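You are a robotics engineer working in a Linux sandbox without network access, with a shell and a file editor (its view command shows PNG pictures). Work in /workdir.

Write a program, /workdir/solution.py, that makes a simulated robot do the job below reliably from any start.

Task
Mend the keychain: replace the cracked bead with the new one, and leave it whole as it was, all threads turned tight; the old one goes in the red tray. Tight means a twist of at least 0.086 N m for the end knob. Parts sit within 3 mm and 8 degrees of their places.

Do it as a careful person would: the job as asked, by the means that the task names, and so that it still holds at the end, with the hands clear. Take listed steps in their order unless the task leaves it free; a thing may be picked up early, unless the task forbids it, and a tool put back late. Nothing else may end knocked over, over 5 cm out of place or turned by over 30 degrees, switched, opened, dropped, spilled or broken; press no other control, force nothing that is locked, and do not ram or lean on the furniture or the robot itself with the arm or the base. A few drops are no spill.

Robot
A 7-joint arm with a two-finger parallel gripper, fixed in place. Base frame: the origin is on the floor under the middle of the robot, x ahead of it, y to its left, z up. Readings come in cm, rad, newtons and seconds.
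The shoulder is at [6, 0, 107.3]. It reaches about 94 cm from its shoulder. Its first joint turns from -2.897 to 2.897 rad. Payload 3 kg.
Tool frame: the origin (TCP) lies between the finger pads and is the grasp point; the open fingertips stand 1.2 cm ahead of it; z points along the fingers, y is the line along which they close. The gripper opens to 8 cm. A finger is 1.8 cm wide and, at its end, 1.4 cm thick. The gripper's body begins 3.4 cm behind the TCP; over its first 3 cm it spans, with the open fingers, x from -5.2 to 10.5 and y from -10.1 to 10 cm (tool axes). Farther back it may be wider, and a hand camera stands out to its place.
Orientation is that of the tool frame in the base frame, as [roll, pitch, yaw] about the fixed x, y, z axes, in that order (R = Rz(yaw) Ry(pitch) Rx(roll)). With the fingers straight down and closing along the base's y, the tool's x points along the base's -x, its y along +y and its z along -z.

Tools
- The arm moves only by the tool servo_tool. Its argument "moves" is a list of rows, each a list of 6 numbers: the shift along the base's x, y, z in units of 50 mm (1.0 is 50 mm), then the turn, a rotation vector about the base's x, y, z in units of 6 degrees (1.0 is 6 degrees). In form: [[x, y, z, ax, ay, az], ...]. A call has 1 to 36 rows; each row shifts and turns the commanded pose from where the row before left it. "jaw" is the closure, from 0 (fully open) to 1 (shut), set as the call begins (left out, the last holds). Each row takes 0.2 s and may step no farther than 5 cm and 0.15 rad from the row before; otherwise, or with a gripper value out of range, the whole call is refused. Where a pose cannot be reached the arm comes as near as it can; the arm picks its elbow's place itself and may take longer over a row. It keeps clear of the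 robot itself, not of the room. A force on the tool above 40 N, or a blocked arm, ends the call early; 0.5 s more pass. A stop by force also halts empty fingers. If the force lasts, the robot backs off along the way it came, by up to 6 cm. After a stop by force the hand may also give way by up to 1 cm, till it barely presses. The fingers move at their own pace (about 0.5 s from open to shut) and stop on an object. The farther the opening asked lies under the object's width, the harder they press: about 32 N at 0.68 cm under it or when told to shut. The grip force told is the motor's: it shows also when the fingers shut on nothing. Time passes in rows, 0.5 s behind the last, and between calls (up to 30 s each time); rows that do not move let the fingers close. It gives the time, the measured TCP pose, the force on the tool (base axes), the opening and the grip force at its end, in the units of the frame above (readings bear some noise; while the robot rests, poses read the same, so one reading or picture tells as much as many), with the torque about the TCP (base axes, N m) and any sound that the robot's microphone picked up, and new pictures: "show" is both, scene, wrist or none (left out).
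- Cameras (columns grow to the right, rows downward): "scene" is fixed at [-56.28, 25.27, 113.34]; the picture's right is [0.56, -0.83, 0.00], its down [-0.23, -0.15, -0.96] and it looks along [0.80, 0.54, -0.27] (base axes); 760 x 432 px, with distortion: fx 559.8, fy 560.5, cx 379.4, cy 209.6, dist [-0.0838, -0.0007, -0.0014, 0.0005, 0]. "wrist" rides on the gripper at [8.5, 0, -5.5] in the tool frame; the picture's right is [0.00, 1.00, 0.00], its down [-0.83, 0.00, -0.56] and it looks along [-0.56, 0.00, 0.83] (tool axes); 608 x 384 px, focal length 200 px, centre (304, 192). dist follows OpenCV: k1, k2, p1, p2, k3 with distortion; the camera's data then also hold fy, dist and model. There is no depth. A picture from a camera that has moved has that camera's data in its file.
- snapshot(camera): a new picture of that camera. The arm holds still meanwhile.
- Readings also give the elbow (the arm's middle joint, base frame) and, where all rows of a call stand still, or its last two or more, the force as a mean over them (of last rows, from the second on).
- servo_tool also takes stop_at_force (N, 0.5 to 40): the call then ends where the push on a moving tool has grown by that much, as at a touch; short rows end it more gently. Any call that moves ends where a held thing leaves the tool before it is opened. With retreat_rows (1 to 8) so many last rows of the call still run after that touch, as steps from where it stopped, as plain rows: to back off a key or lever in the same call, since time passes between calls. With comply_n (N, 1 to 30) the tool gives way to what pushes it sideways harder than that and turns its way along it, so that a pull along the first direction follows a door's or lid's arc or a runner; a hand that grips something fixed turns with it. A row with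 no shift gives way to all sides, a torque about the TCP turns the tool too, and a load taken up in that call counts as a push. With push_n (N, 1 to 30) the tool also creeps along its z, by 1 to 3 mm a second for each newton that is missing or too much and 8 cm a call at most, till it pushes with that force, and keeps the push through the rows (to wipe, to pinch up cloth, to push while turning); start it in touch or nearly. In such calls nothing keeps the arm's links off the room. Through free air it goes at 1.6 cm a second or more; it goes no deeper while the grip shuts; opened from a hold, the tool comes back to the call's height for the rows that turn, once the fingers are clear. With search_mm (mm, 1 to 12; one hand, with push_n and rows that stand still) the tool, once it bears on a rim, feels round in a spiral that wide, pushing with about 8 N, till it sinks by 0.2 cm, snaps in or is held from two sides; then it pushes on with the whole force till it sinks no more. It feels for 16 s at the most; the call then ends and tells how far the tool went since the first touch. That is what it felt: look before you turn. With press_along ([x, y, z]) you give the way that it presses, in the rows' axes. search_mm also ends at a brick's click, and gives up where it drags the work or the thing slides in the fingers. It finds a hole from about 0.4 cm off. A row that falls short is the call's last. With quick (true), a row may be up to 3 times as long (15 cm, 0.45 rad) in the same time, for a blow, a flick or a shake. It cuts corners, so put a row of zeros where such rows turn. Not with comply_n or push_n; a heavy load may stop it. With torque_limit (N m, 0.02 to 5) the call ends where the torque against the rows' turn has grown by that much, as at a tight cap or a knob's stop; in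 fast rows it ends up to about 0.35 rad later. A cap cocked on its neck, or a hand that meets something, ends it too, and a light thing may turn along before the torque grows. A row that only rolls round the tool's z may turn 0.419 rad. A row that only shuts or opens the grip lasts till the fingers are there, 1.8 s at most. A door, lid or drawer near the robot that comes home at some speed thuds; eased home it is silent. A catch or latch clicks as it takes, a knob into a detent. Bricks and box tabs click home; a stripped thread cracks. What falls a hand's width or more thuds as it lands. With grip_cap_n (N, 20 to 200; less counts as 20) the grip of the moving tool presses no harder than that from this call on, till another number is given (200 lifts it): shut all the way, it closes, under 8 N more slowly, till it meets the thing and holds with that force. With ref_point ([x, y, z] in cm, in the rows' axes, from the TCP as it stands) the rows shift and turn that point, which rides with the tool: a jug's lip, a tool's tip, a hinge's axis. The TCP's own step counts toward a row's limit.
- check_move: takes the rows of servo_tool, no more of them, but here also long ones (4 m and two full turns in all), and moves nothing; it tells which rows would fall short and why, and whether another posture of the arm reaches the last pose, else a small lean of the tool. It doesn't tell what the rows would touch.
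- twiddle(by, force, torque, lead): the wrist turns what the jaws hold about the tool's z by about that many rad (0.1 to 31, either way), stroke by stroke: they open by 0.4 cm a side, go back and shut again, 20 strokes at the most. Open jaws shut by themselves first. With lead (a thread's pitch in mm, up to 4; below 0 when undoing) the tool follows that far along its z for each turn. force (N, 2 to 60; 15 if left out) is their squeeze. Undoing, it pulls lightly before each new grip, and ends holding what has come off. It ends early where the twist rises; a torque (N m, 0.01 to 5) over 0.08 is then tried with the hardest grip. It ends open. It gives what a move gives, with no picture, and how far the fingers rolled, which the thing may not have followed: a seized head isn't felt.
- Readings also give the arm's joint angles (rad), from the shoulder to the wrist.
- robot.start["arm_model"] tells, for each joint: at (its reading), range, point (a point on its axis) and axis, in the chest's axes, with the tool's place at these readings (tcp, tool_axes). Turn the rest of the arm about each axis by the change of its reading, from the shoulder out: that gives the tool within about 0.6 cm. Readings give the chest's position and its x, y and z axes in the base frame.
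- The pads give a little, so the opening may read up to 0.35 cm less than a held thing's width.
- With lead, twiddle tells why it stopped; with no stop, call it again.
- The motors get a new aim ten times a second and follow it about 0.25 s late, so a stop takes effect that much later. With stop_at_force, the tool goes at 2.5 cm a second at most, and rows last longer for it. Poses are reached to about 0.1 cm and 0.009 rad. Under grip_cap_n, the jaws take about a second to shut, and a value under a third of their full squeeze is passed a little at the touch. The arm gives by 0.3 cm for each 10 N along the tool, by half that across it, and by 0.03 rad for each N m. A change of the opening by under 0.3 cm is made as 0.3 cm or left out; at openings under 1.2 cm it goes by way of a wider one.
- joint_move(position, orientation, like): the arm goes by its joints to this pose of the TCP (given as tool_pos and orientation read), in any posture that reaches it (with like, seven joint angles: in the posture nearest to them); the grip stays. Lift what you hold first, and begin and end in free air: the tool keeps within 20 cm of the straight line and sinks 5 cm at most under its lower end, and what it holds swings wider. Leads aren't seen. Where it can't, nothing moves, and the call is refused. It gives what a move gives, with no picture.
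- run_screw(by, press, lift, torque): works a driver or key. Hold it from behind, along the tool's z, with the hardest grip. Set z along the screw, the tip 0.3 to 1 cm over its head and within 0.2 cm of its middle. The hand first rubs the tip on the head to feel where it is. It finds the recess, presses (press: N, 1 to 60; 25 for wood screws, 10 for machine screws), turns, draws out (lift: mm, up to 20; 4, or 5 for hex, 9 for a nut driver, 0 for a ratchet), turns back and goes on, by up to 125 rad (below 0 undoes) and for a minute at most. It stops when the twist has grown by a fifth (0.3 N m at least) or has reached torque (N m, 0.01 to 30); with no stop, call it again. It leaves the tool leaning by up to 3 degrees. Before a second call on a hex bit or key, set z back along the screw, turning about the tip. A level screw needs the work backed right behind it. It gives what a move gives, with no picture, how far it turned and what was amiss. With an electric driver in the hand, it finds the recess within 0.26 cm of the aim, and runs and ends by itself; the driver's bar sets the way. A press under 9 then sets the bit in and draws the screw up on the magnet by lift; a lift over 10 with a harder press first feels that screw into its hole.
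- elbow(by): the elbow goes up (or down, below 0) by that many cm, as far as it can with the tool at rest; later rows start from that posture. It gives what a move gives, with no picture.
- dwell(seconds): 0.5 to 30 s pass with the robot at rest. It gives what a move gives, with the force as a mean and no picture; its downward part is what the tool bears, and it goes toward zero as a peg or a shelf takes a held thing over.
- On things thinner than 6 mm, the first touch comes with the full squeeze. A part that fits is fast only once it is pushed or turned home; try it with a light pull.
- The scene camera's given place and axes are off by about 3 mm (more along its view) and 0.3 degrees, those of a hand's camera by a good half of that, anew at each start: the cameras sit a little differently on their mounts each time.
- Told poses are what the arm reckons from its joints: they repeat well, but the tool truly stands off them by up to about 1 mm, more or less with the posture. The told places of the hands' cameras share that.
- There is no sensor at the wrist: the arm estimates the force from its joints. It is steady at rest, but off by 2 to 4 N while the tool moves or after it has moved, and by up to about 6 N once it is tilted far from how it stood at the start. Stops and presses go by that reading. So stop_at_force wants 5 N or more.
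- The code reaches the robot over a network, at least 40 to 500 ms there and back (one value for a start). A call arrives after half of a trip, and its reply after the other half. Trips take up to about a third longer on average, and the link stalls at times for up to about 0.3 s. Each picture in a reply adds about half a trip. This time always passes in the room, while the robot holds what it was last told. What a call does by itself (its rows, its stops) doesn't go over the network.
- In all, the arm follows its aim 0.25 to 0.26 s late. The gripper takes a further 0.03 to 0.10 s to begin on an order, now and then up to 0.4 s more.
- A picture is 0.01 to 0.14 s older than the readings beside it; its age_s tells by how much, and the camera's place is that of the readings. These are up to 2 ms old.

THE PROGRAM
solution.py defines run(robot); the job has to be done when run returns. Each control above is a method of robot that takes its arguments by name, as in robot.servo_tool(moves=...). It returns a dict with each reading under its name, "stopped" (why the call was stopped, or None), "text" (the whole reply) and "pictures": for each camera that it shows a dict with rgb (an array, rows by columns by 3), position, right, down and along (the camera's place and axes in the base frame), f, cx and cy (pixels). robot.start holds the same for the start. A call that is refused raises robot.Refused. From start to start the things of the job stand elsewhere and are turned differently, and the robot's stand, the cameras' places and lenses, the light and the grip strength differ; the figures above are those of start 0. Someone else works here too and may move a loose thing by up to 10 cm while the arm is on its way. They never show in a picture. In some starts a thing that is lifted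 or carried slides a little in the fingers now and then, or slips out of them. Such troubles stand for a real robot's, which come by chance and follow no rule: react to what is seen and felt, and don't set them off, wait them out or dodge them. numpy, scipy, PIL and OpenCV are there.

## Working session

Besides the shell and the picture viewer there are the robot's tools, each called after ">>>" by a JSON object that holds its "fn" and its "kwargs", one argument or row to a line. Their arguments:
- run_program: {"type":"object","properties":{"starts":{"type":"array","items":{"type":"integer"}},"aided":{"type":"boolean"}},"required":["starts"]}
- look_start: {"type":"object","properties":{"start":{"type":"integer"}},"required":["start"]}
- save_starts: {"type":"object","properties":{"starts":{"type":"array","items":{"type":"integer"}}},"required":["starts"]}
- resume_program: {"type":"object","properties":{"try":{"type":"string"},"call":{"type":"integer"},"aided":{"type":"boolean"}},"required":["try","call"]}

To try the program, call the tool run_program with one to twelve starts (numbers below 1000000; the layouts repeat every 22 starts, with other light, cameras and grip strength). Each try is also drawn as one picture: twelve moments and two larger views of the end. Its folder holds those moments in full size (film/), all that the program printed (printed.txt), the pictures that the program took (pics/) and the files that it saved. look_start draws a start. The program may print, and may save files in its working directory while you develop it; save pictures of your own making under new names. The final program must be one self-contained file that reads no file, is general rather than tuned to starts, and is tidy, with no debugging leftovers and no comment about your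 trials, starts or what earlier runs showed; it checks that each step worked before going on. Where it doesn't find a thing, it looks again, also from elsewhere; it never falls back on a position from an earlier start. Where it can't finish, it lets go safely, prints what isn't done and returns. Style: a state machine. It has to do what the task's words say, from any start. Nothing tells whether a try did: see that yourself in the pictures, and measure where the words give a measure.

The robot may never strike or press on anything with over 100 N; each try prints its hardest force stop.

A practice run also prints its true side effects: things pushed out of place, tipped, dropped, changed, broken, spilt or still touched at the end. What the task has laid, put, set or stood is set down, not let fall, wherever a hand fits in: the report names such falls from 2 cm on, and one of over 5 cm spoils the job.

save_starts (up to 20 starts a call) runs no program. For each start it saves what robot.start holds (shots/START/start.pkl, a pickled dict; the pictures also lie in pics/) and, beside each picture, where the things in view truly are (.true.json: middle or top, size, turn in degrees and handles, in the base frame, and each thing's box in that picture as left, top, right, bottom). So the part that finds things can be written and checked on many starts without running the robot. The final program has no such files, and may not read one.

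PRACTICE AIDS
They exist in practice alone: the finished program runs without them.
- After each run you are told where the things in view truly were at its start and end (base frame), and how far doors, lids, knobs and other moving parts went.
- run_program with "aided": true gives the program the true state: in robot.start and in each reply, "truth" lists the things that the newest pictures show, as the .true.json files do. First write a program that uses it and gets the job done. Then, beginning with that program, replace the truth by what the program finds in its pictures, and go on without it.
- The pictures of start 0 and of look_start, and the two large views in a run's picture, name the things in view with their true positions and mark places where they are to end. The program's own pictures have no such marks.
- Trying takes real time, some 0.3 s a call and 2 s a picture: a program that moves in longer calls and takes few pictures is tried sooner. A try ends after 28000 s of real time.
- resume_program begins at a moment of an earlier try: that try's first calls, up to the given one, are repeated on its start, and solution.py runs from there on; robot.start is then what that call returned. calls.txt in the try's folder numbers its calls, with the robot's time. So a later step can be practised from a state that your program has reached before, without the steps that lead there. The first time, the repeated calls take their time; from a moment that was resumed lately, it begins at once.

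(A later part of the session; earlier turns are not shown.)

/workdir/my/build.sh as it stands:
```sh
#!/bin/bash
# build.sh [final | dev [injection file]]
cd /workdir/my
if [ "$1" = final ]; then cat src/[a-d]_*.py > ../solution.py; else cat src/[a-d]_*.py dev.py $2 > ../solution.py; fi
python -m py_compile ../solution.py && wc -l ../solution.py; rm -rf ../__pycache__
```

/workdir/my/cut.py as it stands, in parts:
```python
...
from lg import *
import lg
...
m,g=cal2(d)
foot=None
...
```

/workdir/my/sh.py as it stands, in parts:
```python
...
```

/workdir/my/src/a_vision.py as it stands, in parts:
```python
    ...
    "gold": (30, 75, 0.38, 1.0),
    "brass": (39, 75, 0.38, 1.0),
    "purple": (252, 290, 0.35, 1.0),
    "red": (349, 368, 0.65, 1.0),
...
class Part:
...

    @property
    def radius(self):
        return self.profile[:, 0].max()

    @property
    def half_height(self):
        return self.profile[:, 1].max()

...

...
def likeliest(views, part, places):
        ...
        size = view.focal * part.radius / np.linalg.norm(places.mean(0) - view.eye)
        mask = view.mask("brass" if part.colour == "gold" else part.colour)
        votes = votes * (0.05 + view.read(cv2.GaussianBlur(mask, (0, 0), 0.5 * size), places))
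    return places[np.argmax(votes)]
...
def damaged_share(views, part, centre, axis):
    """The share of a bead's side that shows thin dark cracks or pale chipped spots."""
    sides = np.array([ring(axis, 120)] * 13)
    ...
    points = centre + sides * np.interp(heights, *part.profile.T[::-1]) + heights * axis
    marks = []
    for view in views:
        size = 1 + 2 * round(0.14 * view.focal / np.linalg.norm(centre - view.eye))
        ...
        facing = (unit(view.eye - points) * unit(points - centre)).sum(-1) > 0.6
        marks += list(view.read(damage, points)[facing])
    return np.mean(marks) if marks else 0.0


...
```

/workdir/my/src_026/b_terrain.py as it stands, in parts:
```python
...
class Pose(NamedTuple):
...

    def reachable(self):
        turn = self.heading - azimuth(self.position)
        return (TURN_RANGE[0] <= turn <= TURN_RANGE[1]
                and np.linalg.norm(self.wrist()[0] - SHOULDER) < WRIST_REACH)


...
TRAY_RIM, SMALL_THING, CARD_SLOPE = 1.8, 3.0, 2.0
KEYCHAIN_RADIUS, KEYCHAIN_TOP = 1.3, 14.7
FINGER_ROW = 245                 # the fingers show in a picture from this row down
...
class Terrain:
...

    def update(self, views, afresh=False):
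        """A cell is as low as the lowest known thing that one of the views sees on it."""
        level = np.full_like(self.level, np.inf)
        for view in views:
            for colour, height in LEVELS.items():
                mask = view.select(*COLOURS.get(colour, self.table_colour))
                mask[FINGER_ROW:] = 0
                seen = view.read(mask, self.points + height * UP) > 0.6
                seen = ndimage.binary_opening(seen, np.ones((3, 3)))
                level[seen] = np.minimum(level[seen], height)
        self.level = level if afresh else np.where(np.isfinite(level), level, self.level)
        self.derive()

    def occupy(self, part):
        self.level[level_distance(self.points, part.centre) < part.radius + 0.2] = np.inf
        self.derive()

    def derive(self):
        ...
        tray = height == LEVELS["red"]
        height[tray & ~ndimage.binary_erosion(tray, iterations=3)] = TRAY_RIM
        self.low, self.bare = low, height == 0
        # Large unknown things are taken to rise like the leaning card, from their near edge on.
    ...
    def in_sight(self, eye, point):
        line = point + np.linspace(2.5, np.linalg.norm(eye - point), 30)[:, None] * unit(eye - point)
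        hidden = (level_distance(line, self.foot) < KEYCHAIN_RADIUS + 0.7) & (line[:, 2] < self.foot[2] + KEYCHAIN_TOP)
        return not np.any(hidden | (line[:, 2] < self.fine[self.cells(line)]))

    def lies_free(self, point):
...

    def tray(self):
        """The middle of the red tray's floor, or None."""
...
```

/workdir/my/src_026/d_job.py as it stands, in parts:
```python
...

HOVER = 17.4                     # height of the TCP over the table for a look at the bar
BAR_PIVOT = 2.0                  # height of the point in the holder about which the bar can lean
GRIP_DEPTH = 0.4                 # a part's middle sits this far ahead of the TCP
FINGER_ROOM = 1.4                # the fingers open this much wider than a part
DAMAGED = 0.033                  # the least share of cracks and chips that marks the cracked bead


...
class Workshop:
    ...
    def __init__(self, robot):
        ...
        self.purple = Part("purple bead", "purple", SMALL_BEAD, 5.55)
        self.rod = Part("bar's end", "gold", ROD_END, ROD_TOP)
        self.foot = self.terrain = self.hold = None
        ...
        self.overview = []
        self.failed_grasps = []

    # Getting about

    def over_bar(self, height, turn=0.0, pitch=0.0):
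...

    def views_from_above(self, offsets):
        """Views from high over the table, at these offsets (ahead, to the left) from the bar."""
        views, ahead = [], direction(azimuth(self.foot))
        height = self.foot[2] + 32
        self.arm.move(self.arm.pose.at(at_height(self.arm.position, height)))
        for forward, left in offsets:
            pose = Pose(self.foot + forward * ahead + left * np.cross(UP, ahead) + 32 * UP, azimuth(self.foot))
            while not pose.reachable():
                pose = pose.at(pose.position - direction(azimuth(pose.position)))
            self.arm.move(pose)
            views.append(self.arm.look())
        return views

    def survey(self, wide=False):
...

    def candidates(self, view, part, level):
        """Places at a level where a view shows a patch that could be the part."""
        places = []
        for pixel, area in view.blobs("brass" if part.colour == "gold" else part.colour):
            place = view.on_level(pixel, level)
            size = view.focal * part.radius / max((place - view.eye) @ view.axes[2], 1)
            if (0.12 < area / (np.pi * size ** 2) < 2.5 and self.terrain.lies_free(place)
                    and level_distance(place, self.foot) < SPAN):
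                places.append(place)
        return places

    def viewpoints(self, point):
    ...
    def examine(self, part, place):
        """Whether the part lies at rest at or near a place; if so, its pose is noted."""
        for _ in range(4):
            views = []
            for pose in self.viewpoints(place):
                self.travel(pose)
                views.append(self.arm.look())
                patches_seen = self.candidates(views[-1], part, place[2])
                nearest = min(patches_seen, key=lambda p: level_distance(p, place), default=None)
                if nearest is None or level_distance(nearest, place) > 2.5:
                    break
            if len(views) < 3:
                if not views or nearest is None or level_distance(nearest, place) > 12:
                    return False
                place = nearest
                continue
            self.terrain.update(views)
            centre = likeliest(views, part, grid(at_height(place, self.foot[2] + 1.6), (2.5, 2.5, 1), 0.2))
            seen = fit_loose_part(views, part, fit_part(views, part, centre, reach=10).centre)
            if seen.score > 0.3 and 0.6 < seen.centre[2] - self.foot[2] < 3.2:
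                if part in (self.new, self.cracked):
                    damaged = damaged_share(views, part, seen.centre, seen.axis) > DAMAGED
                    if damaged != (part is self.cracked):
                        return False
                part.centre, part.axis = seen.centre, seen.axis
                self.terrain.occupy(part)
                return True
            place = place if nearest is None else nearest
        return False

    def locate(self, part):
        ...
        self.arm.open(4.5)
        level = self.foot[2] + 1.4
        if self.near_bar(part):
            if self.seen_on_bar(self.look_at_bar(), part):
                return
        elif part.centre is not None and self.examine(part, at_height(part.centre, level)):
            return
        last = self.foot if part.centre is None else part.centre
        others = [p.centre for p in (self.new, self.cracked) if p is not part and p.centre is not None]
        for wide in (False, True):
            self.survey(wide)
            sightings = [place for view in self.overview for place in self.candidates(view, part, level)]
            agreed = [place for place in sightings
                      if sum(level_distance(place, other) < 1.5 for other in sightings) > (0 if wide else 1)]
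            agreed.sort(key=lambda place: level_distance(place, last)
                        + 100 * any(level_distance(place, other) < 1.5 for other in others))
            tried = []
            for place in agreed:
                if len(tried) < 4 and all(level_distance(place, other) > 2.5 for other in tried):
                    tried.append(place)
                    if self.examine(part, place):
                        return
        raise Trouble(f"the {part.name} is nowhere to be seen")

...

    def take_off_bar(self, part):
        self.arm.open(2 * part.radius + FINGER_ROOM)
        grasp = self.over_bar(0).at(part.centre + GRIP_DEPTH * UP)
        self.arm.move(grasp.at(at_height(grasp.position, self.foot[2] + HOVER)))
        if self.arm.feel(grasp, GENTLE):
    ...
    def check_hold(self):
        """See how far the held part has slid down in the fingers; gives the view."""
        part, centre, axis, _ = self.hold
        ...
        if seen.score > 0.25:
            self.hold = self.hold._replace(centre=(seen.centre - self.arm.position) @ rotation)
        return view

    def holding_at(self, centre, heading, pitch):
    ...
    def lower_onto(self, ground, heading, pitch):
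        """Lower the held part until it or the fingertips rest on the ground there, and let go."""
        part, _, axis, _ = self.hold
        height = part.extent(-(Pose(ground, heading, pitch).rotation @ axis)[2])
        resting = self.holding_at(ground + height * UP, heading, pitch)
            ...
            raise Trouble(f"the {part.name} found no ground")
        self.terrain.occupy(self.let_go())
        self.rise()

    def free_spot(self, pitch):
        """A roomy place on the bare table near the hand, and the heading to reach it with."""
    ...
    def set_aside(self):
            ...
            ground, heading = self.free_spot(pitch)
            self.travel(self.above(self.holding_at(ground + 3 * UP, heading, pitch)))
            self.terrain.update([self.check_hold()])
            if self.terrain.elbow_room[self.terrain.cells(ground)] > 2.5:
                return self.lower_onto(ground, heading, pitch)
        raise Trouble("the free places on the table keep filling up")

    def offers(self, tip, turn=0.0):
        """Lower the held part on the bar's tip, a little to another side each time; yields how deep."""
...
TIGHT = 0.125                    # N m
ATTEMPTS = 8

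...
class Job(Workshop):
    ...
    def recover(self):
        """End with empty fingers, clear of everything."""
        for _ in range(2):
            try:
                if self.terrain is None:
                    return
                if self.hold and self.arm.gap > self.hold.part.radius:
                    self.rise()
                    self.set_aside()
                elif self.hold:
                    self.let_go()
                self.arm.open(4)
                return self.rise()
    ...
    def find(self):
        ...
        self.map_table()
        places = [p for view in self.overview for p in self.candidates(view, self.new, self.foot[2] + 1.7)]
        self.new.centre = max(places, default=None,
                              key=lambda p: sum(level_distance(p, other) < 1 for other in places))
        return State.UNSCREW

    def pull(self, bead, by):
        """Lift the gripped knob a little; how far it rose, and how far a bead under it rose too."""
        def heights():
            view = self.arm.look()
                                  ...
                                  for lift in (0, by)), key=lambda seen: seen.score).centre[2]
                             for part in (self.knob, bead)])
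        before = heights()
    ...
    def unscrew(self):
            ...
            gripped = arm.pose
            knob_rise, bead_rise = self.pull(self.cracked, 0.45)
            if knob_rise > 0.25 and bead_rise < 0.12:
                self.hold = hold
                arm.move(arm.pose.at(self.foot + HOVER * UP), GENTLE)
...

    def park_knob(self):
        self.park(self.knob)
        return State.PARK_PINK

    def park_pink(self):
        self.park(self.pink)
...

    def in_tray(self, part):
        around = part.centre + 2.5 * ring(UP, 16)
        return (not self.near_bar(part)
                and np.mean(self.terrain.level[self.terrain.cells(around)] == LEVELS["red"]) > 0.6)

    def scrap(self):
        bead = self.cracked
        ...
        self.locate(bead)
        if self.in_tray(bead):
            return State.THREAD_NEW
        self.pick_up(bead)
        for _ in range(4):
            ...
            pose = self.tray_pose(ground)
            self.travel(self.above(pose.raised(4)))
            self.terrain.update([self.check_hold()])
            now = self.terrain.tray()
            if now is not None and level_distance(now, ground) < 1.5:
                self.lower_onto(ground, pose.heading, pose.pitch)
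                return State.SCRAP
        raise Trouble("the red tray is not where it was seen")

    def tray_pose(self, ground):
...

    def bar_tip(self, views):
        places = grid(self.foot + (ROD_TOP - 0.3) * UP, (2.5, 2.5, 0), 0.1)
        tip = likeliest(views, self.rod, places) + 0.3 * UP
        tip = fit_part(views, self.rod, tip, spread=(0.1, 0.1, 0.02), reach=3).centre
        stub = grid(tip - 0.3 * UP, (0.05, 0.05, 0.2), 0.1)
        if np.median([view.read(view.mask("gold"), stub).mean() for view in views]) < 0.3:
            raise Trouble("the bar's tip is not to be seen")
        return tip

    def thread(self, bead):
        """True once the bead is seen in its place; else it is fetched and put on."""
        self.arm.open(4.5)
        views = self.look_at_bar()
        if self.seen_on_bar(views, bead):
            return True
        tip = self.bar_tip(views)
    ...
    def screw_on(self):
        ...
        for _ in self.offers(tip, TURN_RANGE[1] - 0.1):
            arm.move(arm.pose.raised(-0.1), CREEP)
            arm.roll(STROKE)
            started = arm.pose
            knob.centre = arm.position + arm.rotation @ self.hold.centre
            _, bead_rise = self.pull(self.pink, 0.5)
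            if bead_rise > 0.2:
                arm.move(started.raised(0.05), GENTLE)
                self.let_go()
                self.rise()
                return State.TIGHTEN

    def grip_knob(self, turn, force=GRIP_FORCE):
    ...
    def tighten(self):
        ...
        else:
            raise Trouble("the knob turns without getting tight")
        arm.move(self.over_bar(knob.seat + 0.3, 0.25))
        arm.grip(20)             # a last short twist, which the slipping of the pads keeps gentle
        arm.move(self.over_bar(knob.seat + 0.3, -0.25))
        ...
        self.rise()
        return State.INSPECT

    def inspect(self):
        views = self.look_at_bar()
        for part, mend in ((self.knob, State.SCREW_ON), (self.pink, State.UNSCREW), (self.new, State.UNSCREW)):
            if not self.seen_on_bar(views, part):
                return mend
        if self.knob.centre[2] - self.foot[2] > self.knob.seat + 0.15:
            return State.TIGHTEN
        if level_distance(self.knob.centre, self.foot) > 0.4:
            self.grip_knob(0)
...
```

```bash
cd /workdir/my; python - <<'EOF'
def sub(p,pairs):
    s=open(p).read()
    for a,b in pairs:
        assert s.count(a)==1,(p,a,s.count(a))
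        s=s.replace(a,b)
    open(p,'w').write(s)

sub('src/a_vision.py',[
('''    "brass": (39, 75, 0.38, 1.0),
''','''    "brass": (39, 75, 0.38, 1.0),            # the part of gold that wood does not share
    "rod": (15, 75, 0.3, 1.0),               # gold that mirrors the beads
'''),
('''    """The share of a bead's side that shows thin dark cracks or pale chipped spots."""''',
 '''    """The share of a bead's side that shows thin dark cracks or pale chipped spots in most views."""'''),
('''    marks = []
    for view in views:''','''    shares = []
    for view in views:'''),
('''        marks += list(view.read(damage, points)[facing])
    return np.mean(marks) if marks else 0.0
''','''        shares.append(view.read(damage, points)[facing].sum() / max(facing.sum(), 1))
    return np.percentile(shares, 35)


def find_rod(views, rod, pivot, tips, lowest):
    """Of these places for the tip of a rod, the one that has its colour in line with the pivot."""
    shares = (np.linspace(lowest, tips[0, 2] - 0.15, 8) - pivot[2]) / (tips[0, 2] - pivot[2])
    lines = pivot + shares[:, None] * (tips - pivot)[:, None]
    votes = np.prod([view.read(cv2.GaussianBlur(view.mask(rod.colour), (0, 0), 2), lines).mean(1)
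                     for view in views], axis=0)
    return fit_part(views, rod, tips[np.argmax(votes)], spread=(0.1, 0.1, 0.02), reach=3)
'''),
])

sub('src/b_terrain.py',[
('''    def reachable(self):
        turn = self.heading - azimuth(self.position)
        return (TURN_RANGE[0] <= turn <= TURN_RANGE[1]
                and np.linalg.norm(self.wrist()[0] - SHOULDER) < WRIST_REACH)
''','''    def too_far(self):
        return np.linalg.norm(self.wrist()[0] - SHOULDER) > WRIST_REACH

    def reachable(self):
        turn = self.heading - azimuth(self.position)
        return TURN_RANGE[0] <= turn <= TURN_RANGE[1] and not self.too_far()

    def drawn_in(self):
        """This pose, moved toward the robot as far as the arm's reach calls for."""
        pose = self
        while pose.too_far():
            pose = pose.at(pose.position - 0.5 * direction(azimuth(pose.position)))
        return pose
'''),
('''    def update(self, views, afresh=False):
        """A cell is as low as the lowest known thing that one of the views sees on it."""
        level = np.full_like(self.level, np.inf)
        for view in views:
            for colour, height in LEVELS.items():
                mask = view.select(*COLOURS.get(colour, self.table_colour))
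                mask[FINGER_ROW:] = 0
                seen = view.read(mask, self.points + height * UP) > 0.6
                seen = ndimage.binary_opening(seen, np.ones((3, 3)))
                level[seen] = np.minimum(level[seen], height)
        self.level = level if afresh else np.where(np.isfinite(level), level, self.level)
        self.derive()

    def occupy(self, part):
        self.level[level_distance(self.points, part.centre) < part.radius + 0.2] = np.inf
        self.derive()
''','''    def update(self, views):
        """A cell is as low as the lowest known thing seen on it, if the air over it is seen clear."""
        level, clear = np.full_like(self.level, np.inf), False
        for view, (colour, height) in product(views, LEVELS.items()):
            mask = view.select(*COLOURS.get(colour, self.table_colour))
            mask[FINGER_ROW:] = 0
            seen = view.read(mask, self.points + height * UP) > 0.6
            seen = ndimage.binary_opening(seen, np.ones((3, 3)))
            level[seen] = np.minimum(level[seen], height)
            clear |= view.read(mask, self.points + max(height, 1.0) * UP) > 0.6
        self.level = np.where(np.isfinite(level) & clear, level, self.level)
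        self.derive()

    def occupy(self, point, radius):
        self.level[level_distance(self.points, point) < radius + 0.2] = np.inf
        self.derive()

    def shows_bare(self, view, point, radius):
        disc = self.points[level_distance(self.points, point) < radius]
        return view.read(view.select(*self.table_colour), disc).mean() > 0.85
'''),
('''        hidden = (level_distance(line, self.foot) < KEYCHAIN_RADIUS + 0.7) & (line[:, 2] < self.foot[2] + KEYCHAIN_TOP)
        return not np.any(hidden | (line[:, 2] < self.fine[self.cells(line)]))
''','''        heights = np.where(level_distance(line, self.foot) < CLAMP_RADIUS,
                           self.foot[2] + KEYCHAIN_TOP, self.fine[self.cells(line)])
        return np.all(line[:, 2] >= heights)
'''),
('KEYCHAIN_RADIUS, KEYCHAIN_TOP = 1.3, 14.7','KEYCHAIN_RADIUS, KEYCHAIN_TOP, CLAMP_RADIUS = 1.3, 14.7, 2.3'),
])

sub('src/d_job.py',[
('''DAMAGED = 0.033                  # the least share of cracks and chips that marks the cracked bead
''','''SOUND, DAMAGED = 0.02, 0.045     # a bead with a share of marks beyond these is surely the one or the other
'''),
('Part("bar\'s end", "gold", ROD_END','Part("bar\'s end", "rod", ROD_END'),
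('''        views, ahead = [], direction(azimuth(self.foot))
        height = self.foot[2] + 32
        self.arm.move(self.arm.pose.at(at_height(self.arm.position, height)))
        for forward, left in offsets:
            pose = Pose(self.foot + forward * ahead + left * np.cross(UP, ahead) + 32 * UP, azimuth(self.foot))
            while not pose.reachable():
                pose = pose.at(pose.position - direction(azimuth(pose.position)))
            self.arm.move(pose)
            views.append(self.arm.look())
        return views
''','''        arm, views, heading = self.arm, [], azimuth(self.foot)
        high = self.foot + OVERVIEW * UP
        arm.move(arm.pose.at(at_height(arm.position, high[2])).drawn_in())
        for forward, left in offsets:
            place = high + forward * direction(heading) + left * direction(heading + np.pi / 2)
            arm.move(Pose(place, heading).drawn_in())
            views.append(arm.look())
        return views
'''),
('''HOVER = 17.4                     # height of the TCP over the table for a look at the bar
''','''HOVER, OVERVIEW = 17.4, 32.0     # heights of the TCP over the table for a look at the bar, and at all
LYING = 1.4                      # about the height of a loose part's middle over the table
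'''),
('''    def candidates(self, view, part, level):
        """Places at a level where a view shows a patch that could be the part."""
        places = []
        for pixel, area in view.blobs("brass" if part.colour == "gold" else part.colour):
            place = view.on_level(pixel, level)
            size = view.focal * part.radius / max((place - view.eye) @ view.axes[2], 1)
            if (0.12 < area / (np.pi * size ** 2) < 2.5 and self.terrain.lies_free(place)
                    and level_distance(place, self.foot) < SPAN):
                places.append(place)
        return places
''','''    def candidates(self, views, part, least=1):
        """Places on the table where at least so many views show a patch that could be the part."""
        places = []
        for view in views:
            for pixel, area in view.blobs(part.telling_colour):
                place = view.on_level(pixel, self.foot[2] + LYING)
                size = view.focal * part.radius / max((place - view.eye) @ view.axes[2], 1)
                if (0.12 < area / (np.pi * size ** 2) < 2.5 and level_distance(place, self.foot) < SPAN
                        and self.terrain.lies_free(place) and self.terrain.in_sight(view.eye, place)):
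                    places.append(place)
        return [p for p in places if sum(level_distance(p, other) < 1.5 for other in places) >= least]
'''),
('''        for _ in range(4):
            views = []
            for pose in self.viewpoints(place):
                self.travel(pose)
                views.append(self.arm.look())
                patches_seen = self.candidates(views[-1], part, place[2])
                nearest = min(patches_seen, key=lambda p: level_distance(p, place), default=None)
                if nearest is None or level_distance(nearest, place) > 2.5:
                    break
            if len(views) < 3:
                if not views or nearest is None or level_distance(nearest, place) > 12:
                    return False
                place = nearest
                continue
            self.terrain.update(views)
            centre = likeliest(views, part, grid(at_height(place, self.foot[2] + 1.6), (2.5, 2.5, 1), 0.2))
            seen = fit_loose_part(views, part, fit_part(views, part, centre, reach=10).centre)
            if seen.score > 0.3 and 0.6 < seen.centre[2] - self.foot[2] < 3.2:
                if part in (self.new, self.cracked):
                    damaged = damaged_share(views, part, seen.centre, seen.axis) > DAMAGED
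                    if damaged != (part is self.cracked):
                        return False
                part.centre, part.axis = seen.centre, seen.axis
                self.terrain.occupy(part)
                return True
            place = place if nearest is None else nearest
        return False
''','''        place = at_height(place, self.foot[2] + LYING)
        for _ in range(3):
            views = []
            for pose in self.viewpoints(place):
                self.travel(pose)
                views.append(self.arm.look())
            self.terrain.update(views)
            offset, place = min(((level_distance(p, place), p) for p in self.candidates(views, part)),
                                key=lambda pair: pair[0], default=(np.inf, None))
            if offset > 12:
                return False
            if offset > 2:
                continue
            centre = likeliest(views, part, grid(place + 0.2 * UP, (2, 2, 1), 0.2))
            seen = fit_loose_part(views, part, fit_part(views, part, centre, reach=10).centre)
            if (seen.score > 0.3 and 0.6 < seen.centre[2] - self.foot[2] < 3.2
                    and level_distance(seen.centre, self.foot) > CLAMP_RADIUS):
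                marks = damaged_share(views, part, seen.centre, seen.axis)
                if (part is self.new and marks > DAMAGED) or (part is self.cracked and marks < SOUND):
                    return False
                part.centre, part.axis = seen.centre, seen.axis
                self.terrain.occupy(part.centre, part.radius)
                return True
        return False
'''),
('''        level = self.foot[2] + 1.4
        if self.near_bar(part):''','''        if self.near_bar(part):'''),
('self.examine(part, at_height(part.centre, level)):','self.examine(part, part.centre):'),
('''        others = [p.centre for p in (self.new, self.cracked) if p is not part and p.centre is not None]
        for wide in (False, True):
            self.survey(wide)
            sightings = [place for view in self.overview for place in self.candidates(view, part, level)]
            agreed = [place for place in sightings
                      if sum(level_distance(place, other) < 1.5 for other in sightings) > (0 if wide else 1)]
            agreed.sort(key=lambda place: level_distance(place, last)
                        + 100 * any(level_distance(place, other) < 1.5 for other in others))
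            tried = []
            for place in agreed:
                if len(tried) < 4 and all(level_distance(place, other) > 2.5 for other in tried):
                    tried.append(place)
                    if self.examine(part, place):
                        return
''','''        taken = [p.centre for p in (self.new, self.cracked) if p is not part and p.centre is not None]

        def unlikeliness(place):
            return level_distance(place, last) + 100 * any(level_distance(place, p) < 1.5 for p in taken)

        for wide in (False, True):
            self.survey(wide)
            places = self.candidates(self.overview, part, least=1 if wide else 2)
            for _ in range(min(4, len(places))):
                place = min(places, key=unlikeliness)
                if self.examine(part, place):
                    return
                places = [p for p in places if level_distance(p, place) > 2.5]
                if not places:
                    break
'''),
('''        self.terrain.occupy(self.let_go())
        self.rise()
''','''        self.let_go()
        self.terrain.occupy(part.centre, part.radius)
        self.rise()
'''),
('''        self.arm.open(2 * part.radius + FINGER_ROOM)
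        return part
''','''        self.arm.open(2 * part.radius + FINGER_ROOM)
'''),
('''            self.terrain.update([self.check_hold()])
            if self.terrain.elbow_room[self.terrain.cells(ground)] > 2.5:
                return self.lower_onto(ground, heading, pitch)
''','''            if self.terrain.shows_bare(self.check_hold(), ground, 2.2):
                return self.lower_onto(ground, heading, pitch)
            self.terrain.occupy(ground, 2.2)
'''),
('''        places = [p for view in self.overview for p in self.candidates(view, self.new, self.foot[2] + 1.7)]
        self.new.centre = max(places, default=None,
                              key=lambda p: sum(level_distance(p, other) < 1 for other in places))
''','''        self.new.centre = next(iter(self.candidates(self.overview, self.new, least=2)), None)
'''),
('if knob_rise > 0.25 and bead_rise < 0.12:','if knob_rise > 0.2 and bead_rise < 0.12:'),
('''    def bar_tip(self, views):
        places = grid(self.foot + (ROD_TOP - 0.3) * UP, (2.5, 2.5, 0), 0.1)
        tip = likeliest(views, self.rod, places) + 0.3 * UP
        tip = fit_part(views, self.rod, tip, spread=(0.1, 0.1, 0.02), reach=3).centre
        stub = grid(tip - 0.3 * UP, (0.05, 0.05, 0.2), 0.1)
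        if np.median([view.read(view.mask("gold"), stub).mean() for view in views]) < 0.3:
            raise Trouble("the bar's tip is not to be seen")
        return tip

    def thread(self, bead):
''','''    def bar_tip(self, views):
        """The tip of the bar, which is in line with the topmost bead that is seen on it."""
        pivot, tip = self.foot + BAR_PIVOT * UP, self.foot + ROD_TOP * UP
        span, lowest = 2.5, self.new.seat
        bead = next((bead for bead in (self.pink, self.new) if self.seen_on_bar(views, bead)), None)
        if bead:
            tip = at_height(pivot + (ROD_TOP - BAR_PIVOT) * self.bar_axis, tip[2])
            span, lowest = 0.3, bead.seat + bead.half_height + 0.2
        seen = find_rod(views, self.rod, pivot, grid(tip, (span, span, 0), 0.05), self.foot[2] + lowest)
        if seen.score < 0.3 and not bead:
            raise Trouble("the bar's tip is not to be seen")
        return tip if seen.score < 0.3 else seen.centre

    def thread(self, bead):
'''),
('ATTEMPTS = 8','ATTEMPTS = 15'),
])
sub('src/a_vision.py',[
('''    @property
    def reversible(self):''','''    @property
    def telling_colour(self):
        return "brass" if self.colour == "gold" else self.colour

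    @property
    def reversible(self):'''),
('''        mask = view.mask("brass" if part.colour == "gold" else part.colour)
        votes = votes * (0.05 + view.read(cv2.GaussianBlur(mask, (0, 0), 0.5 * size), places))''',
'''        blurred = cv2.GaussianBlur(view.mask(part.telling_colour), (0, 0), 0.5 * size)
        votes = votes * (0.05 + view.read(blurred, places))'''),
])
EOF
grep -n "afresh\|occupy\|let_go" src/*.py dev.py inj_drop.py; ls t*.py; sed -n 1,30p t16.py 2>/dev/null | head -40
```

```text
src/b_terrain.py:129:    def occupy(self, point, radius):
src/d_job.py:80:        """Look the table over and map it afresh."""
src/d_job.py:169:                self.terrain.occupy(part.centre, part.radius)
src/d_job.py:307:    def let_go(self):
src/d_job.py:322:        self.let_go()
src/d_job.py:323:        self.terrain.occupy(part.centre, part.radius)
src/d_job.py:348:            self.terrain.occupy(ground, 2.2)
src/d_job.py:417:                    self.let_go()
src/d_job.py:578:        self.let_go()
src/d_job.py:604:                self.let_go()
dev.py:46:    wrap('let_go', lambda s, r: f'{r.name} {r.centre}')
inj_drop.py:15:        self.let_go(); self.rise(); raise Trouble('injected')
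t1.py
t10.py
t11.py
t12.py
t13.py
t14.py
t15.py
t16.py
t17.py
t18.py
t19.py
t2.py
t20.py
t21.py
t22.py
t23.py
t24.py
t3.py
t4.py
t5.py
t6.py
t7.py
t8.py
t9.py
from lg import *
for d in RUNS[10:]:
    S=shots(d); f=lambda r:(tr(r,'end knob')['yaw'],tr(r,'keychain bar')['yaw'],tr(r,'end knob')['centre'][2])
    L=load(d)
    print(d,[(t,f(r)) for t,r in S if t in('on end knob','end') and tr(r,'end knob') and tr(r,'keychain bar')],f([r for t,r in S if t=='cal'][0]),round(sum(r['fingers rolled'] for t,r in L if t=='tw'),1))
```

```bash
cd /workdir/my; cat > sub.py <<'EOF'
def sub(p,pairs):
    s=open(p).read()
    for a,b in pairs:
        assert s.count(a)==1,(p,a,s.count(a))
        s=s.replace(a,b)
    open(p,'w').write(s)
EOF
python - <<'EOF'
from sub import sub
sub('src/d_job.py',[
('''            self.travel(self.above(self.holding_at(ground + 3 * UP, heading, pitch)))
            if self.terrain.shows_bare(self.check_hold(), ground, 2.2):
                return self.lower_onto(ground, heading, pitch)
''','''            self.travel(self.above(Pose(ground + 6 * UP, heading)))
            if self.terrain.shows_bare(self.arm.look(), ground, 2.2):
                return self.lower_onto(ground, heading, pitch)
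'''),
('''        part, _, axis, _ = self.hold
        height = part.extent(''','''        self.travel(self.above(self.holding_at(ground + 3 * UP, heading, pitch)))
        self.check_hold()
        part, _, axis, _ = self.hold
        height = part.extent('''),
('''            self.travel(self.above(pose.raised(4)))
            self.terrain.update([self.check_hold()])
''','''            self.travel(self.above(Pose(ground + 9 * UP, pose.heading)))
            self.terrain.update([self.arm.look()])
'''),
('''        """See how far the held part has slid down in the fingers; gives the view."""''','''        """See how far the held part has slid down in the fingers."""'''),
('''            self.hold = self.hold._replace(centre=(seen.centre - self.arm.position) @ rotation)
        return view
''','''            self.hold = self.hold._replace(centre=(seen.centre - self.arm.position) @ rotation)
'''),
])
sub('dev.py',[("wrap('let_go', lambda s, r: f'{r.name} {r.centre}')","wrap('let_go', lambda s, r: '')")])
EOF
cat > t25.py <<'EOF'
from sh import *
it=[]
for n,foot in (('026_start29_sv1',[2,71.5,74]),('026_start15_k4',[2,71.6,73.95])):
    V=[v for i,t,r,v in cut(n) if 'views_from_above' in t]
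    T=Terrain(np.array(foot,float),V[-1]); T.update(V); it.append((n,hmap(T)))
    it.append(('',cv2.resize((V[-1].rgb.clip(0,1)*255).astype(np.uint8),(318,201))))
sheet(it,scale=2.4,cols=2)
EOF
python t25.py
```

```text
(no output)
```

View /workdir/my/z.png

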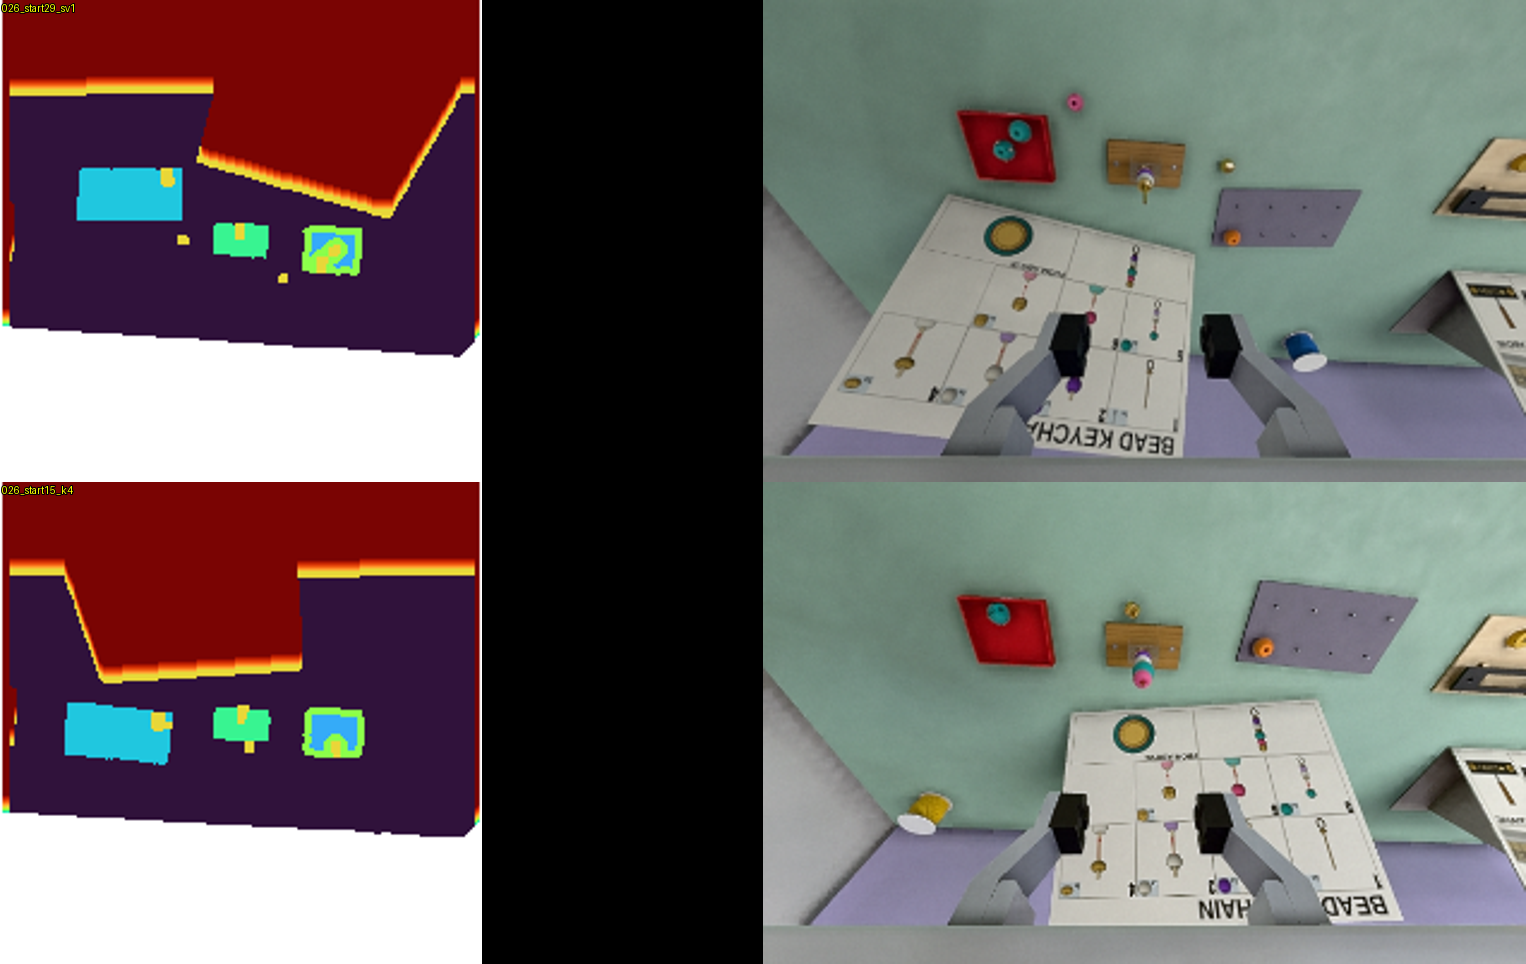

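```bash
cd /workdir/my; python - <<'EOF'
from sub import sub
sub('src/b_terrain.py',[
('''        height[tray & ~ndimage.binary_erosion(tray, iterations=3)] = TRAY_RIM
''','''        floor = ndimage.binary_erosion(ndimage.binary_closing(tray, iterations=4), iterations=3)
        height[tray & ~floor] = TRAY_RIM
'''),
('''    def tray(self):''','''    def in_tray(self, point):
        return np.mean(self.level[self.cells(point + 2.5 * ring(UP, 16))] == LEVELS["red"]) > 0.6

    def tray(self):'''),
])
sub('src/d_job.py',[
('''        self.failed_grasps = []

''','''        self.failed_grasps = []
        self.scrapped = False

'''),
('''    def take_off_bar(self, part):
''','''    def take_off_bar(self, part):
        if part is self.knob:
            raise Trouble("the end knob is on the bar, and may be on its thread")
'''),
('''        for _ in range(2):
            try:
                if self.terrain is None:
                    return
                if self.hold and self.arm.gap > self.hold.part.radius:
                    self.rise()
                    self.set_aside()
''','''        if self.terrain is None:
            return
        for put_down in (self.set_aside, self.set_aside, self.set_down_here):
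            try:
                if self.hold and self.arm.gap > self.hold.part.radius:
                    self.rise()
                    put_down()
'''),
('''    def offers(self, tip, turn=0.0):''','''    def set_down_here(self):
        self.arm.feel(self.arm.pose.at(at_height(self.arm.position, self.foot[2])), 0.4)
        self.let_go()

    def offers(self, tip, turn=0.0):'''),
('''    def pull(self, bead, by):
        """Lift the gripped knob a little; how far it rose, and how far a bead under it rose too."""
''','''    def pull(self, teal, by=0.45):
        """Lift the gripped knob a little; how far it rose, and how far the two beads under it."""
'''),
('for part in (self.knob, bead)])','for part in (self.knob, self.pink, teal)])'),
('''            knob_rise, bead_rise = self.pull(self.cracked, 0.45)
            if knob_rise > 0.2 and bead_rise < 0.12:
''','''            knob_rise, *bead_rises = self.pull(self.cracked)
            if knob_rise > 0.2 and max(bead_rises) < 0.15:
'''),
('''    def park_knob(self):
        self.park(self.knob)
''','''    def park_knob(self):
        if not self.hold and self.near_bar(self.knob) and self.seen_on_bar(self.look_at_bar(), self.knob):
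            return State.UNSCREW
        self.park(self.knob)
'''),
('''    def in_tray(self, part):
        around = part.centre + 2.5 * ring(UP, 16)
        return (not self.near_bar(part)
                and np.mean(self.terrain.level[self.terrain.cells(around)] == LEVELS["red"]) > 0.6)

''',''),
('''        if self.in_tray(bead):
            return State.THREAD_NEW
''','''        if self.terrain.in_tray(bead.centre) and (self.scrapped or len(self.failed_grasps) > 2):
            return State.THREAD_NEW
'''),
('Pose(ground + 9 * UP, pose.heading)','Pose(ground + 6.5 * UP, pose.heading)'),
('''                self.lower_onto(ground, pose.heading, pose.pitch)
                return State.SCRAP
''','''                self.lower_onto(ground, pose.heading, pose.pitch)
                self.scrapped = True
                return State.SCRAP
'''),
('''            arm.move(arm.pose.raised(-0.1), CREEP)
            arm.roll(STROKE)
            started = arm.pose
            knob.centre = arm.position + arm.rotation @ self.hold.centre
            _, bead_rise = self.pull(self.pink, 0.5)
            if bead_rise > 0.2:
                arm.move(started.raised(0.05), GENTLE)
                self.let_go()
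                self.rise()
                return State.TIGHTEN
''','''            hold, self.hold = self.hold, None              # it may now be caught on the thread
            knob.centre = arm.position + arm.rotation @ hold.centre
            arm.move(arm.pose.raised(-0.1), CREEP)
            arm.roll(STROKE)
            started = arm.pose
            knob_rise, *bead_rises = self.pull(self.new)
            if knob_rise < 0.2 or max(bead_rises) > 0.15:
                arm.move(started.raised(0.05), GENTLE)
                arm.open(2 * knob.radius + FINGER_ROOM)
                self.rise()
                return State.TIGHTEN
            self.hold = hold
'''),
('''        for part, mend in ((self.knob, State.SCREW_ON), (self.pink, State.UNSCREW), (self.new, State.UNSCREW)):
            if not self.seen_on_bar(views, part):
                return mend
''','''        for part in (self.new, self.pink, self.knob):
            if not self.seen_on_bar(views, part):
                raise Trouble(f"the {part.name} is not seen in its place")
'''),
('''            return State.INSPECT
        return State.DONE
''','''            return State.INSPECT
        self.survey()
        scrapped = any(map(self.terrain.in_tray, self.candidates(self.overview, self.cracked)))
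        return State.DONE if scrapped else State.SCRAP
'''),
])
EOF
cat > inj_tray.py <<'EOF'
def inject(px, job):
    f = Job.lower_onto; n = [0]
    def w(self, ground, heading, pitch):
        if self.hold.part is self.cracked and not n[0]:
            n[0] = 1; self.arm.move(self.arm.pose.raised(2)); px.say('INJECT fall in tray'); self.let_go(); self.arm.stand(); self.arm.stand(); raise Trouble('injected')
        return f(self, ground, heading, pitch)
    Job.lower_onto = w
EOF
./build.sh dev inj_tray.py
```

```text
1470 ../solution.py
```

```bash
cd /workdir/my; python - <<'EOF'
from sub import sub
sub('src/d_job.py',[
('''    def pull(self, teal, by=0.45):
        """Lift the gripped knob a little; how far it rose, and how far the two beads under it."""
''','''    def pull(self, by=0.45):
        """Lift the gripped knob a little; how far it rose, and how far the two beads under it."""
        teal = self.new if self.near_bar(self.new) else self.cracked

'''),
('self.pull(self.cracked)','self.pull()'),('self.pull(self.new)','self.pull()'),
('''        self.park(self.knob)
        return State.PARK_PINK
''','''        self.park(self.knob)
        return State.SCREW_ON if self.near_bar(self.new) else State.PARK_PINK
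'''),
('''        else:
            raise Trouble("the knob turns without getting tight")
''','''        else:                    # it has missed the thread, and has to be put on anew
            self.rise()
            return State.UNSCREW
'''),
('''self.knob.seat + 0.15:
            return State.TIGHTEN
''','''self.knob.seat + 0.18:      # jammed on the way
            return State.UNSCREW
'''),
])
EOF
./build.sh dev inj_tray.py
```

```text
1473 ../solution.py
```

>>> {"fn": "run_program", "kwargs": {
  "starts": [35,33],
  "aided": true
}}

```text
start 35: the program ran to its end; ended at 748 s after 387 calls; force stops 0; side effects: none; picture: runs/027_start35/film.png
truly, at the start (base frame, cm): small bead middle [52.0, 56.2, 79.5], turned -45.0 degrees; small bead middle [52.0, 56.2, 81.2], turned -45.0 degrees; spacer bead middle [52.0, 56.2, 82.5], turned -45.0 degrees; new bead middle [34.5, 58.7, 75.7], turned -73.0 degrees; small bead middle [52.0, 56.2, 86.0], turned -45.0 degrees; end knob middle [52.0, 56.2, 87.8], turned -45.0 degrees; cracked bead middle [52.0, 56.2, 84.1], turned -45.0 degrees; red tray top [64.7, 42.1, 74.4], turned -45.0 degrees
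truly, at the end (base frame, cm): small bead middle [52.0, 56.2, 79.5], turned -42.0 degrees; small bead middle [52.0, 56.2, 81.2], turned -42.0 degrees; spacer bead middle [52.0, 56.2, 82.5], turned -42.0 degrees; new bead middle [34.5, 58.7, 75.7], turned -73.0 degrees; small bead middle [52.0, 56.2, 86.0], turned -42.0 degrees; end knob middle [41.8, 53.3, 75.0], turned -132.0 degrees; cracked bead middle [52.0, 56.2, 84.1], turned -42.0 degrees; red tray top [64.7, 42.1, 74.4], turned -45.0 degrees; keychain bar middle [52.0, 56.2, 81.3], turned -42.0 degrees; large bead middle [39.7, 60.2, 75.7], turned -73.0 degrees; scrap tray middle [64.7, 42.1, 74.9], turned -45.0 degrees; bead peg board middle [34.8, 67.2, 74.7], turned -73.0 degrees
15 troubles; Not done: put the end knob aside; put the pink bead aside; put the cracked bead

start 33: the program ran to its end; ended at 716 s after 350 calls; force stops 0; side effects: none; picture: runs/027_start33/film.png
truly, at the start (base frame, cm): small bead middle [48.4, 45.6, 79.5], turned -45.0 degrees; small bead middle [48.4, 45.6, 81.2], turned -45.0 degrees; spacer bead middle [48.4, 45.6, 82.5], turned -45.0 degrees; new bead middle [38.7, 57.8, 75.7], turned -22.0 degrees; small bead middle [48.4, 45.6, 86.0], turned -45.0 degrees; end knob middle [48.4, 45.6, 87.8], turned -45.0 degrees; cracked bead middle [48.4, 45.6, 84.1], turned -45.0 degrees; red tray top [44.6, 37.7, 74.4], turned -41.0 degrees
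truly, at the end (base frame, cm): small bead middle [48.4, 45.6, 79.5], turned -44.0 degrees; small bead middle [48.4, 45.6, 81.2], turned -44.0 degrees; spacer bead middle [48.4, 45.6, 82.5], turned -44.0 degrees; new bead middle [48.5, 45.6, 84.1], turned -32.0 degrees; small bead middle [48.4, 45.6, 86.0], turned -35.0 degrees; end knob middle [48.5, 45.6, 87.8], turned 113.0 degrees; cracked bead middle [45.1, 38.3, 75.5], turned -53.0 degrees; red tray top [44.6, 37.7, 74.4], turned -41.0 degrees; keychain bar middle [48.5, 45.6, 81.3], turned -49.0 degrees; scrap tray middle [44.6, 37.7, 74.9], turned -41.0 degrees; large bead middle [40.7, 62.8, 75.7], turned -23.0 degrees; bead peg board middle [32.2, 63.4, 74.7], turned -23.0 degrees
1 troubles; The keychain is mended.
```

```bash
cd /workdir; sed -n 1,45p runs/027_start35/notes.txt | cut -c1-170 | grep -v pull; echo; grep -v "pull\|seen_on" runs/027_start33/notes.txt | cut -c1-170
```

```text
[19 27] survey ()
[26 39] seen_on_bar end knob [ 0.68  0.07 13.79] err [ 0.09 -0.08 -0.03] tilt 0 yaw -45.0
[32 48] seen_on_bar end knob [-0.    0.01 13.78] err [ 0.09 -0.07 -0.05] tilt 0 yaw -45.0
[32 48] seen_on_bar pink bead [-0.01 -0.   12.05] err [ 0.08 -0.07 -0.  ] tilt 0 yaw -45.0
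[32 48] seen_on_bar cracked bead [-0.04 -0.   10.22] err [ 0.05 -0.07  0.07] tilt 0 yaw -45.0
[32 48] find => UNSCREW
[38 56] seen_on_bar end knob [ 0.01 -0.   13.8 ] err [ 0.09 -0.08 -0.06] tilt 0 yaw -45.0
[110 160] unscrew => PARK_KNOB
[110 160] free_spot [46.76 66.97 73.95] turn -1.40 pitch -0.00 from bar 12.1
[111 163]   ! park_knob/park/set_aside/travel stopped in row 13: the held thing left the tool; the commanded pose is [] 
[111 163] >> Trying to put the end knob aside: stopped in row 13: the held thing left the tool; the commanded pose is now the measured one
[112 164] let_go 
[139 217] examine end knob at [50.28 59.67 90.95] no
[148 234] survey (False,)
[156 253] examine end knob at [55.83 52.34 75.35] -> [53.77 51.22 74.67] tilt 90 | err [11.97 -2.08 -0.33] tilt 90 yaw -132.0
[156 253] best_grasp [ 0.14 -0.22  0.62] turn 1.30 pitch -0.40 gap 3.3 room 1.0
[163 267] >> Trying to put the end knob aside: the fingers missed the end knob
[174 288] examine end knob at [53.77 51.22 74.67] -> [53.72 51.17 74.69] tilt 90 | err [11.92 -2.13 -0.31] tilt 90 yaw -132.0
[174 288] best_grasp [-0.19 -0.25  0.6 ] turn 0.10 pitch -0.48 gap 3.3 room 1.0
[179 301] >> Trying to put the end knob aside: the fingers met something beside the end knob
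[190 324] examine end knob at [53.72 51.17 74.69] -> [53.77 51.18 74.72] tilt 90 | err [11.97 -2.12 -0.28] tilt 90 yaw -132.0
[190 324] best_grasp [ 0.03 -0.31  0.6 ] turn 0.85 pitch -0.48 gap 3.3 room 1.6
[197 337] >> Trying to put the end knob aside: the fingers missed the end knob
[208 362] examine end knob at [53.77 51.18 74.72] -> [53.78 51.2  74.7 ] tilt 90 | err [11.98 -2.1  -0.3 ] tilt 90 yaw -132.0
[208 362] best_grasp [ 0.22 -0.14  0.62] turn 1.75 pitch -0.40 gap 3.3 room 0.7
[215 376] >> Trying to put the end knob aside: the fingers missed the end knob
[226 398] examine end knob at [53.78 51.2  74.7 ] -> [53.73 51.16 74.72] tilt 90 | err [11.93 -2.14 -0.28] tilt 90 yaw -132.0
[226 398] best_grasp [ 0.14 -0.22  0.62] turn 1.30 pitch -0.40 gap 3.3 room 1.0
[233 411] >> Trying to put the end knob aside: the fingers missed the end knob
[244 435] examine end knob at [53.73 51.16 74.72] -> [53.77 51.18 74.72] tilt 90 | err [11.97 -2.12 -0.28] tilt 90 yaw -132.0
[244 435] best_grasp [ 0.03 -0.31  0.6 ] turn 0.85 pitch -0.48 gap 3.3 room 1.6
[248 445] >> Trying to put the end knob aside: the end knob has moved
[259 464] examine end knob at [53.77 51.18 74.72] -> [53.71 51.18 74.69] tilt 90 | err [11.91 -2.12 -0.31] tilt 90 yaw -132.0
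[259 464] best_grasp [-0.19 -0.25  0.6 ] turn 0.10 pitch -0.48 gap 3.3 room 1.0
[264 478] >> Trying to put the end knob aside: the fingers met something beside the end knob
[275 500] examine end knob at [53.71 51.18 74.69] -> [53.74 51.19 74.69] tilt 90 | err [11.94 -2.11 -0.31] tilt 90 yaw -132.0
[275 500] best_grasp [-0.43 -0.22  0.55] turn 2.80 pitch 0.72 gap 3.3 room 0.6

[19 27] survey ()
[31 45] find => UNSCREW
[109 159] unscrew => PARK_KNOB
[109 159] free_spot [57.2  37.47 74.01] turn 2.50 pitch 0.00 from bar 12.0
[113 166] check_hold [ 0.04 -0.    0.15] err [0.13 0.01 0.15] tilt 1 yaw -57.0
[116 170] let_go 
[119 174] park_knob => PARK_PINK
[131 194] take pink bead [ 0.   -0.    0.37] [-0. -0. -1.] gap 1.93
[133 196] free_spot [60.39 46.79 74.01] turn 0.10 pitch -0.01 from bar 12.0
[137 204] check_hold [0.   0.   0.31] err [ 0.01 -0.02  0.02] tilt 0 yaw -42.0
[140 208] let_go 
[143 212] park_pink => SCRAP
[155 233] take cracked bead [-0.03  0.    0.41] [ 0.  0. -1.] gap 2.5
[160 241] INJECT fall in tray
[161 242] let_go 
[163 244] >> Trying to put the cracked bead in the red tray: injected
[174 267] examine cracked bead at [44.8  38.02 82.51] -> [44.9  38.05 75.55] tilt 0 | err [0.   0.05 0.05] tilt 0 yaw -39.0
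[174 267] best_grasp [0.  0.  0.4] turn -0.05 pitch 0.00 gap 3.9 room 1.7
[180 282] take cracked bead [ 0.08 -0.    0.34] [ 0. -0. -1.] gap 2.45
[185 290] check_hold [0.08 0.   0.41] err [-0.01 -0.   -0.01] tilt 0 yaw -53.0
[188 295] let_go 
[189 296] scrap => SCRAP
[198 316] examine cracked bead at [45.13 38.39 75.49] -> [45.03 38.35 75.51] tilt 0 | err [-0.07  0.05  0.01] tilt 0 yaw -53.0
[198 316] scrap => THREAD_NEW
[206 329] bar_tip [ 0.04  0.03 13.48]
[215 348] examine new bead at [38.89 58.15 75.41] -> [38.68 57.85 75.77] tilt 0 | err [-0.02  0.05  0.07] tilt 0 yaw -22.0
[215 348] best_grasp [0.  0.  0.4] turn -0.05 pitch 0.00 gap 3.9 room 3.7
[220 361] take new bead [-0.   -0.    0.37] [-0. -0. -1.] gap 2.44
[223 368] check_hold [0.   0.   0.42] err [0.08 0.12 0.04] tilt 0 yaw -32.0
[225 371] offer depth 0.81
[227 376] let_go 
[228 378] thread_new => THREAD_NEW
[235 389] thread_new => THREAD_PINK
[242 398] bar_tip [ 0.04  0.01 13.48]
[251 416] examine pink bead at [60.45 46.81 74.95] -> [60.45 46.82 74.94] tilt 0 | err [-0.05  0.02  0.14] tilt 0 yaw -42.0
[251 416] best_grasp [0.  0.  0.4] turn -0.05 pitch 0.00 gap 3.4 room 3.6
[256 428] take pink bead [-0.06  0.    0.36] [ 0.  0. -1.] gap 1.88
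[259 435] check_hold [-0.06  0.    0.42] err [-0.01  0.01  0.  ] tilt 0 yaw -32.0
[261 439] offer depth 0.76
[263 442] let_go 
[264 444] thread_pink => THREAD_PINK
[271 454] thread_pink => SCREW_ON
[278 463] bar_tip [-0.01 -0.01 13.49]
[287 482] examine end knob at [57.26 37.5  75.09] -> [57.2  37.53 74.94] tilt 0 | err [0.   0.03 0.04] tilt 0 yaw -57.0
[287 482] best_grasp [0.  0.  0.4] turn -0.35 pitch 0.00 gap 3.3 room 1.7
[293 495] take end knob [-0.02  0.    0.41] [-0.  0. -1.] gap 1.87
[296 505] check_hold [-0.02 -0.    0.38] err [-0.02  0.06  0.05] tilt 0 yaw 151.0
[298 508] offer depth 0.11
[306 518] screw_on => TIGHTEN
[323 667]   ! tighten the twist at the wrist rose to the torque asked for [] 8.5
[325 679]   ! tighten the twist at the wrist rose to the torque asked for [] 0.209
[328 683] before twist [132.0, -47.0]
[332 688] tighten => INSPECT
[347 713] survey ()
[347 713] inspect => DONE
[350 716] >> The keychain is mended.
```

```bash
cd /workdir/my; python cut.py 027_start35 a:113-139 sv:140-148 b:149-156; python sh.py 027_start35_a 027_start35_sv 027_start35_b
```

```text
a [(117, 'examine'), (119, 'examine'), (121, 'examine'), (123, 'examine'), (125, 'examine'), (127, 'examine'), (129, 'examine'), (131, 'examine'), (133, 'examine'), (135, 'examine'), (137, 'examine'), (139, 'examine')]
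sv [(142, 'views_from_above'), (144, 'views_from_above'), (146, 'views_from_above'), (148, 'views_from_above')]
b [(150, 'examine'), (152, 'examine'), (154, 'examine'), (156, 'examine')]
```

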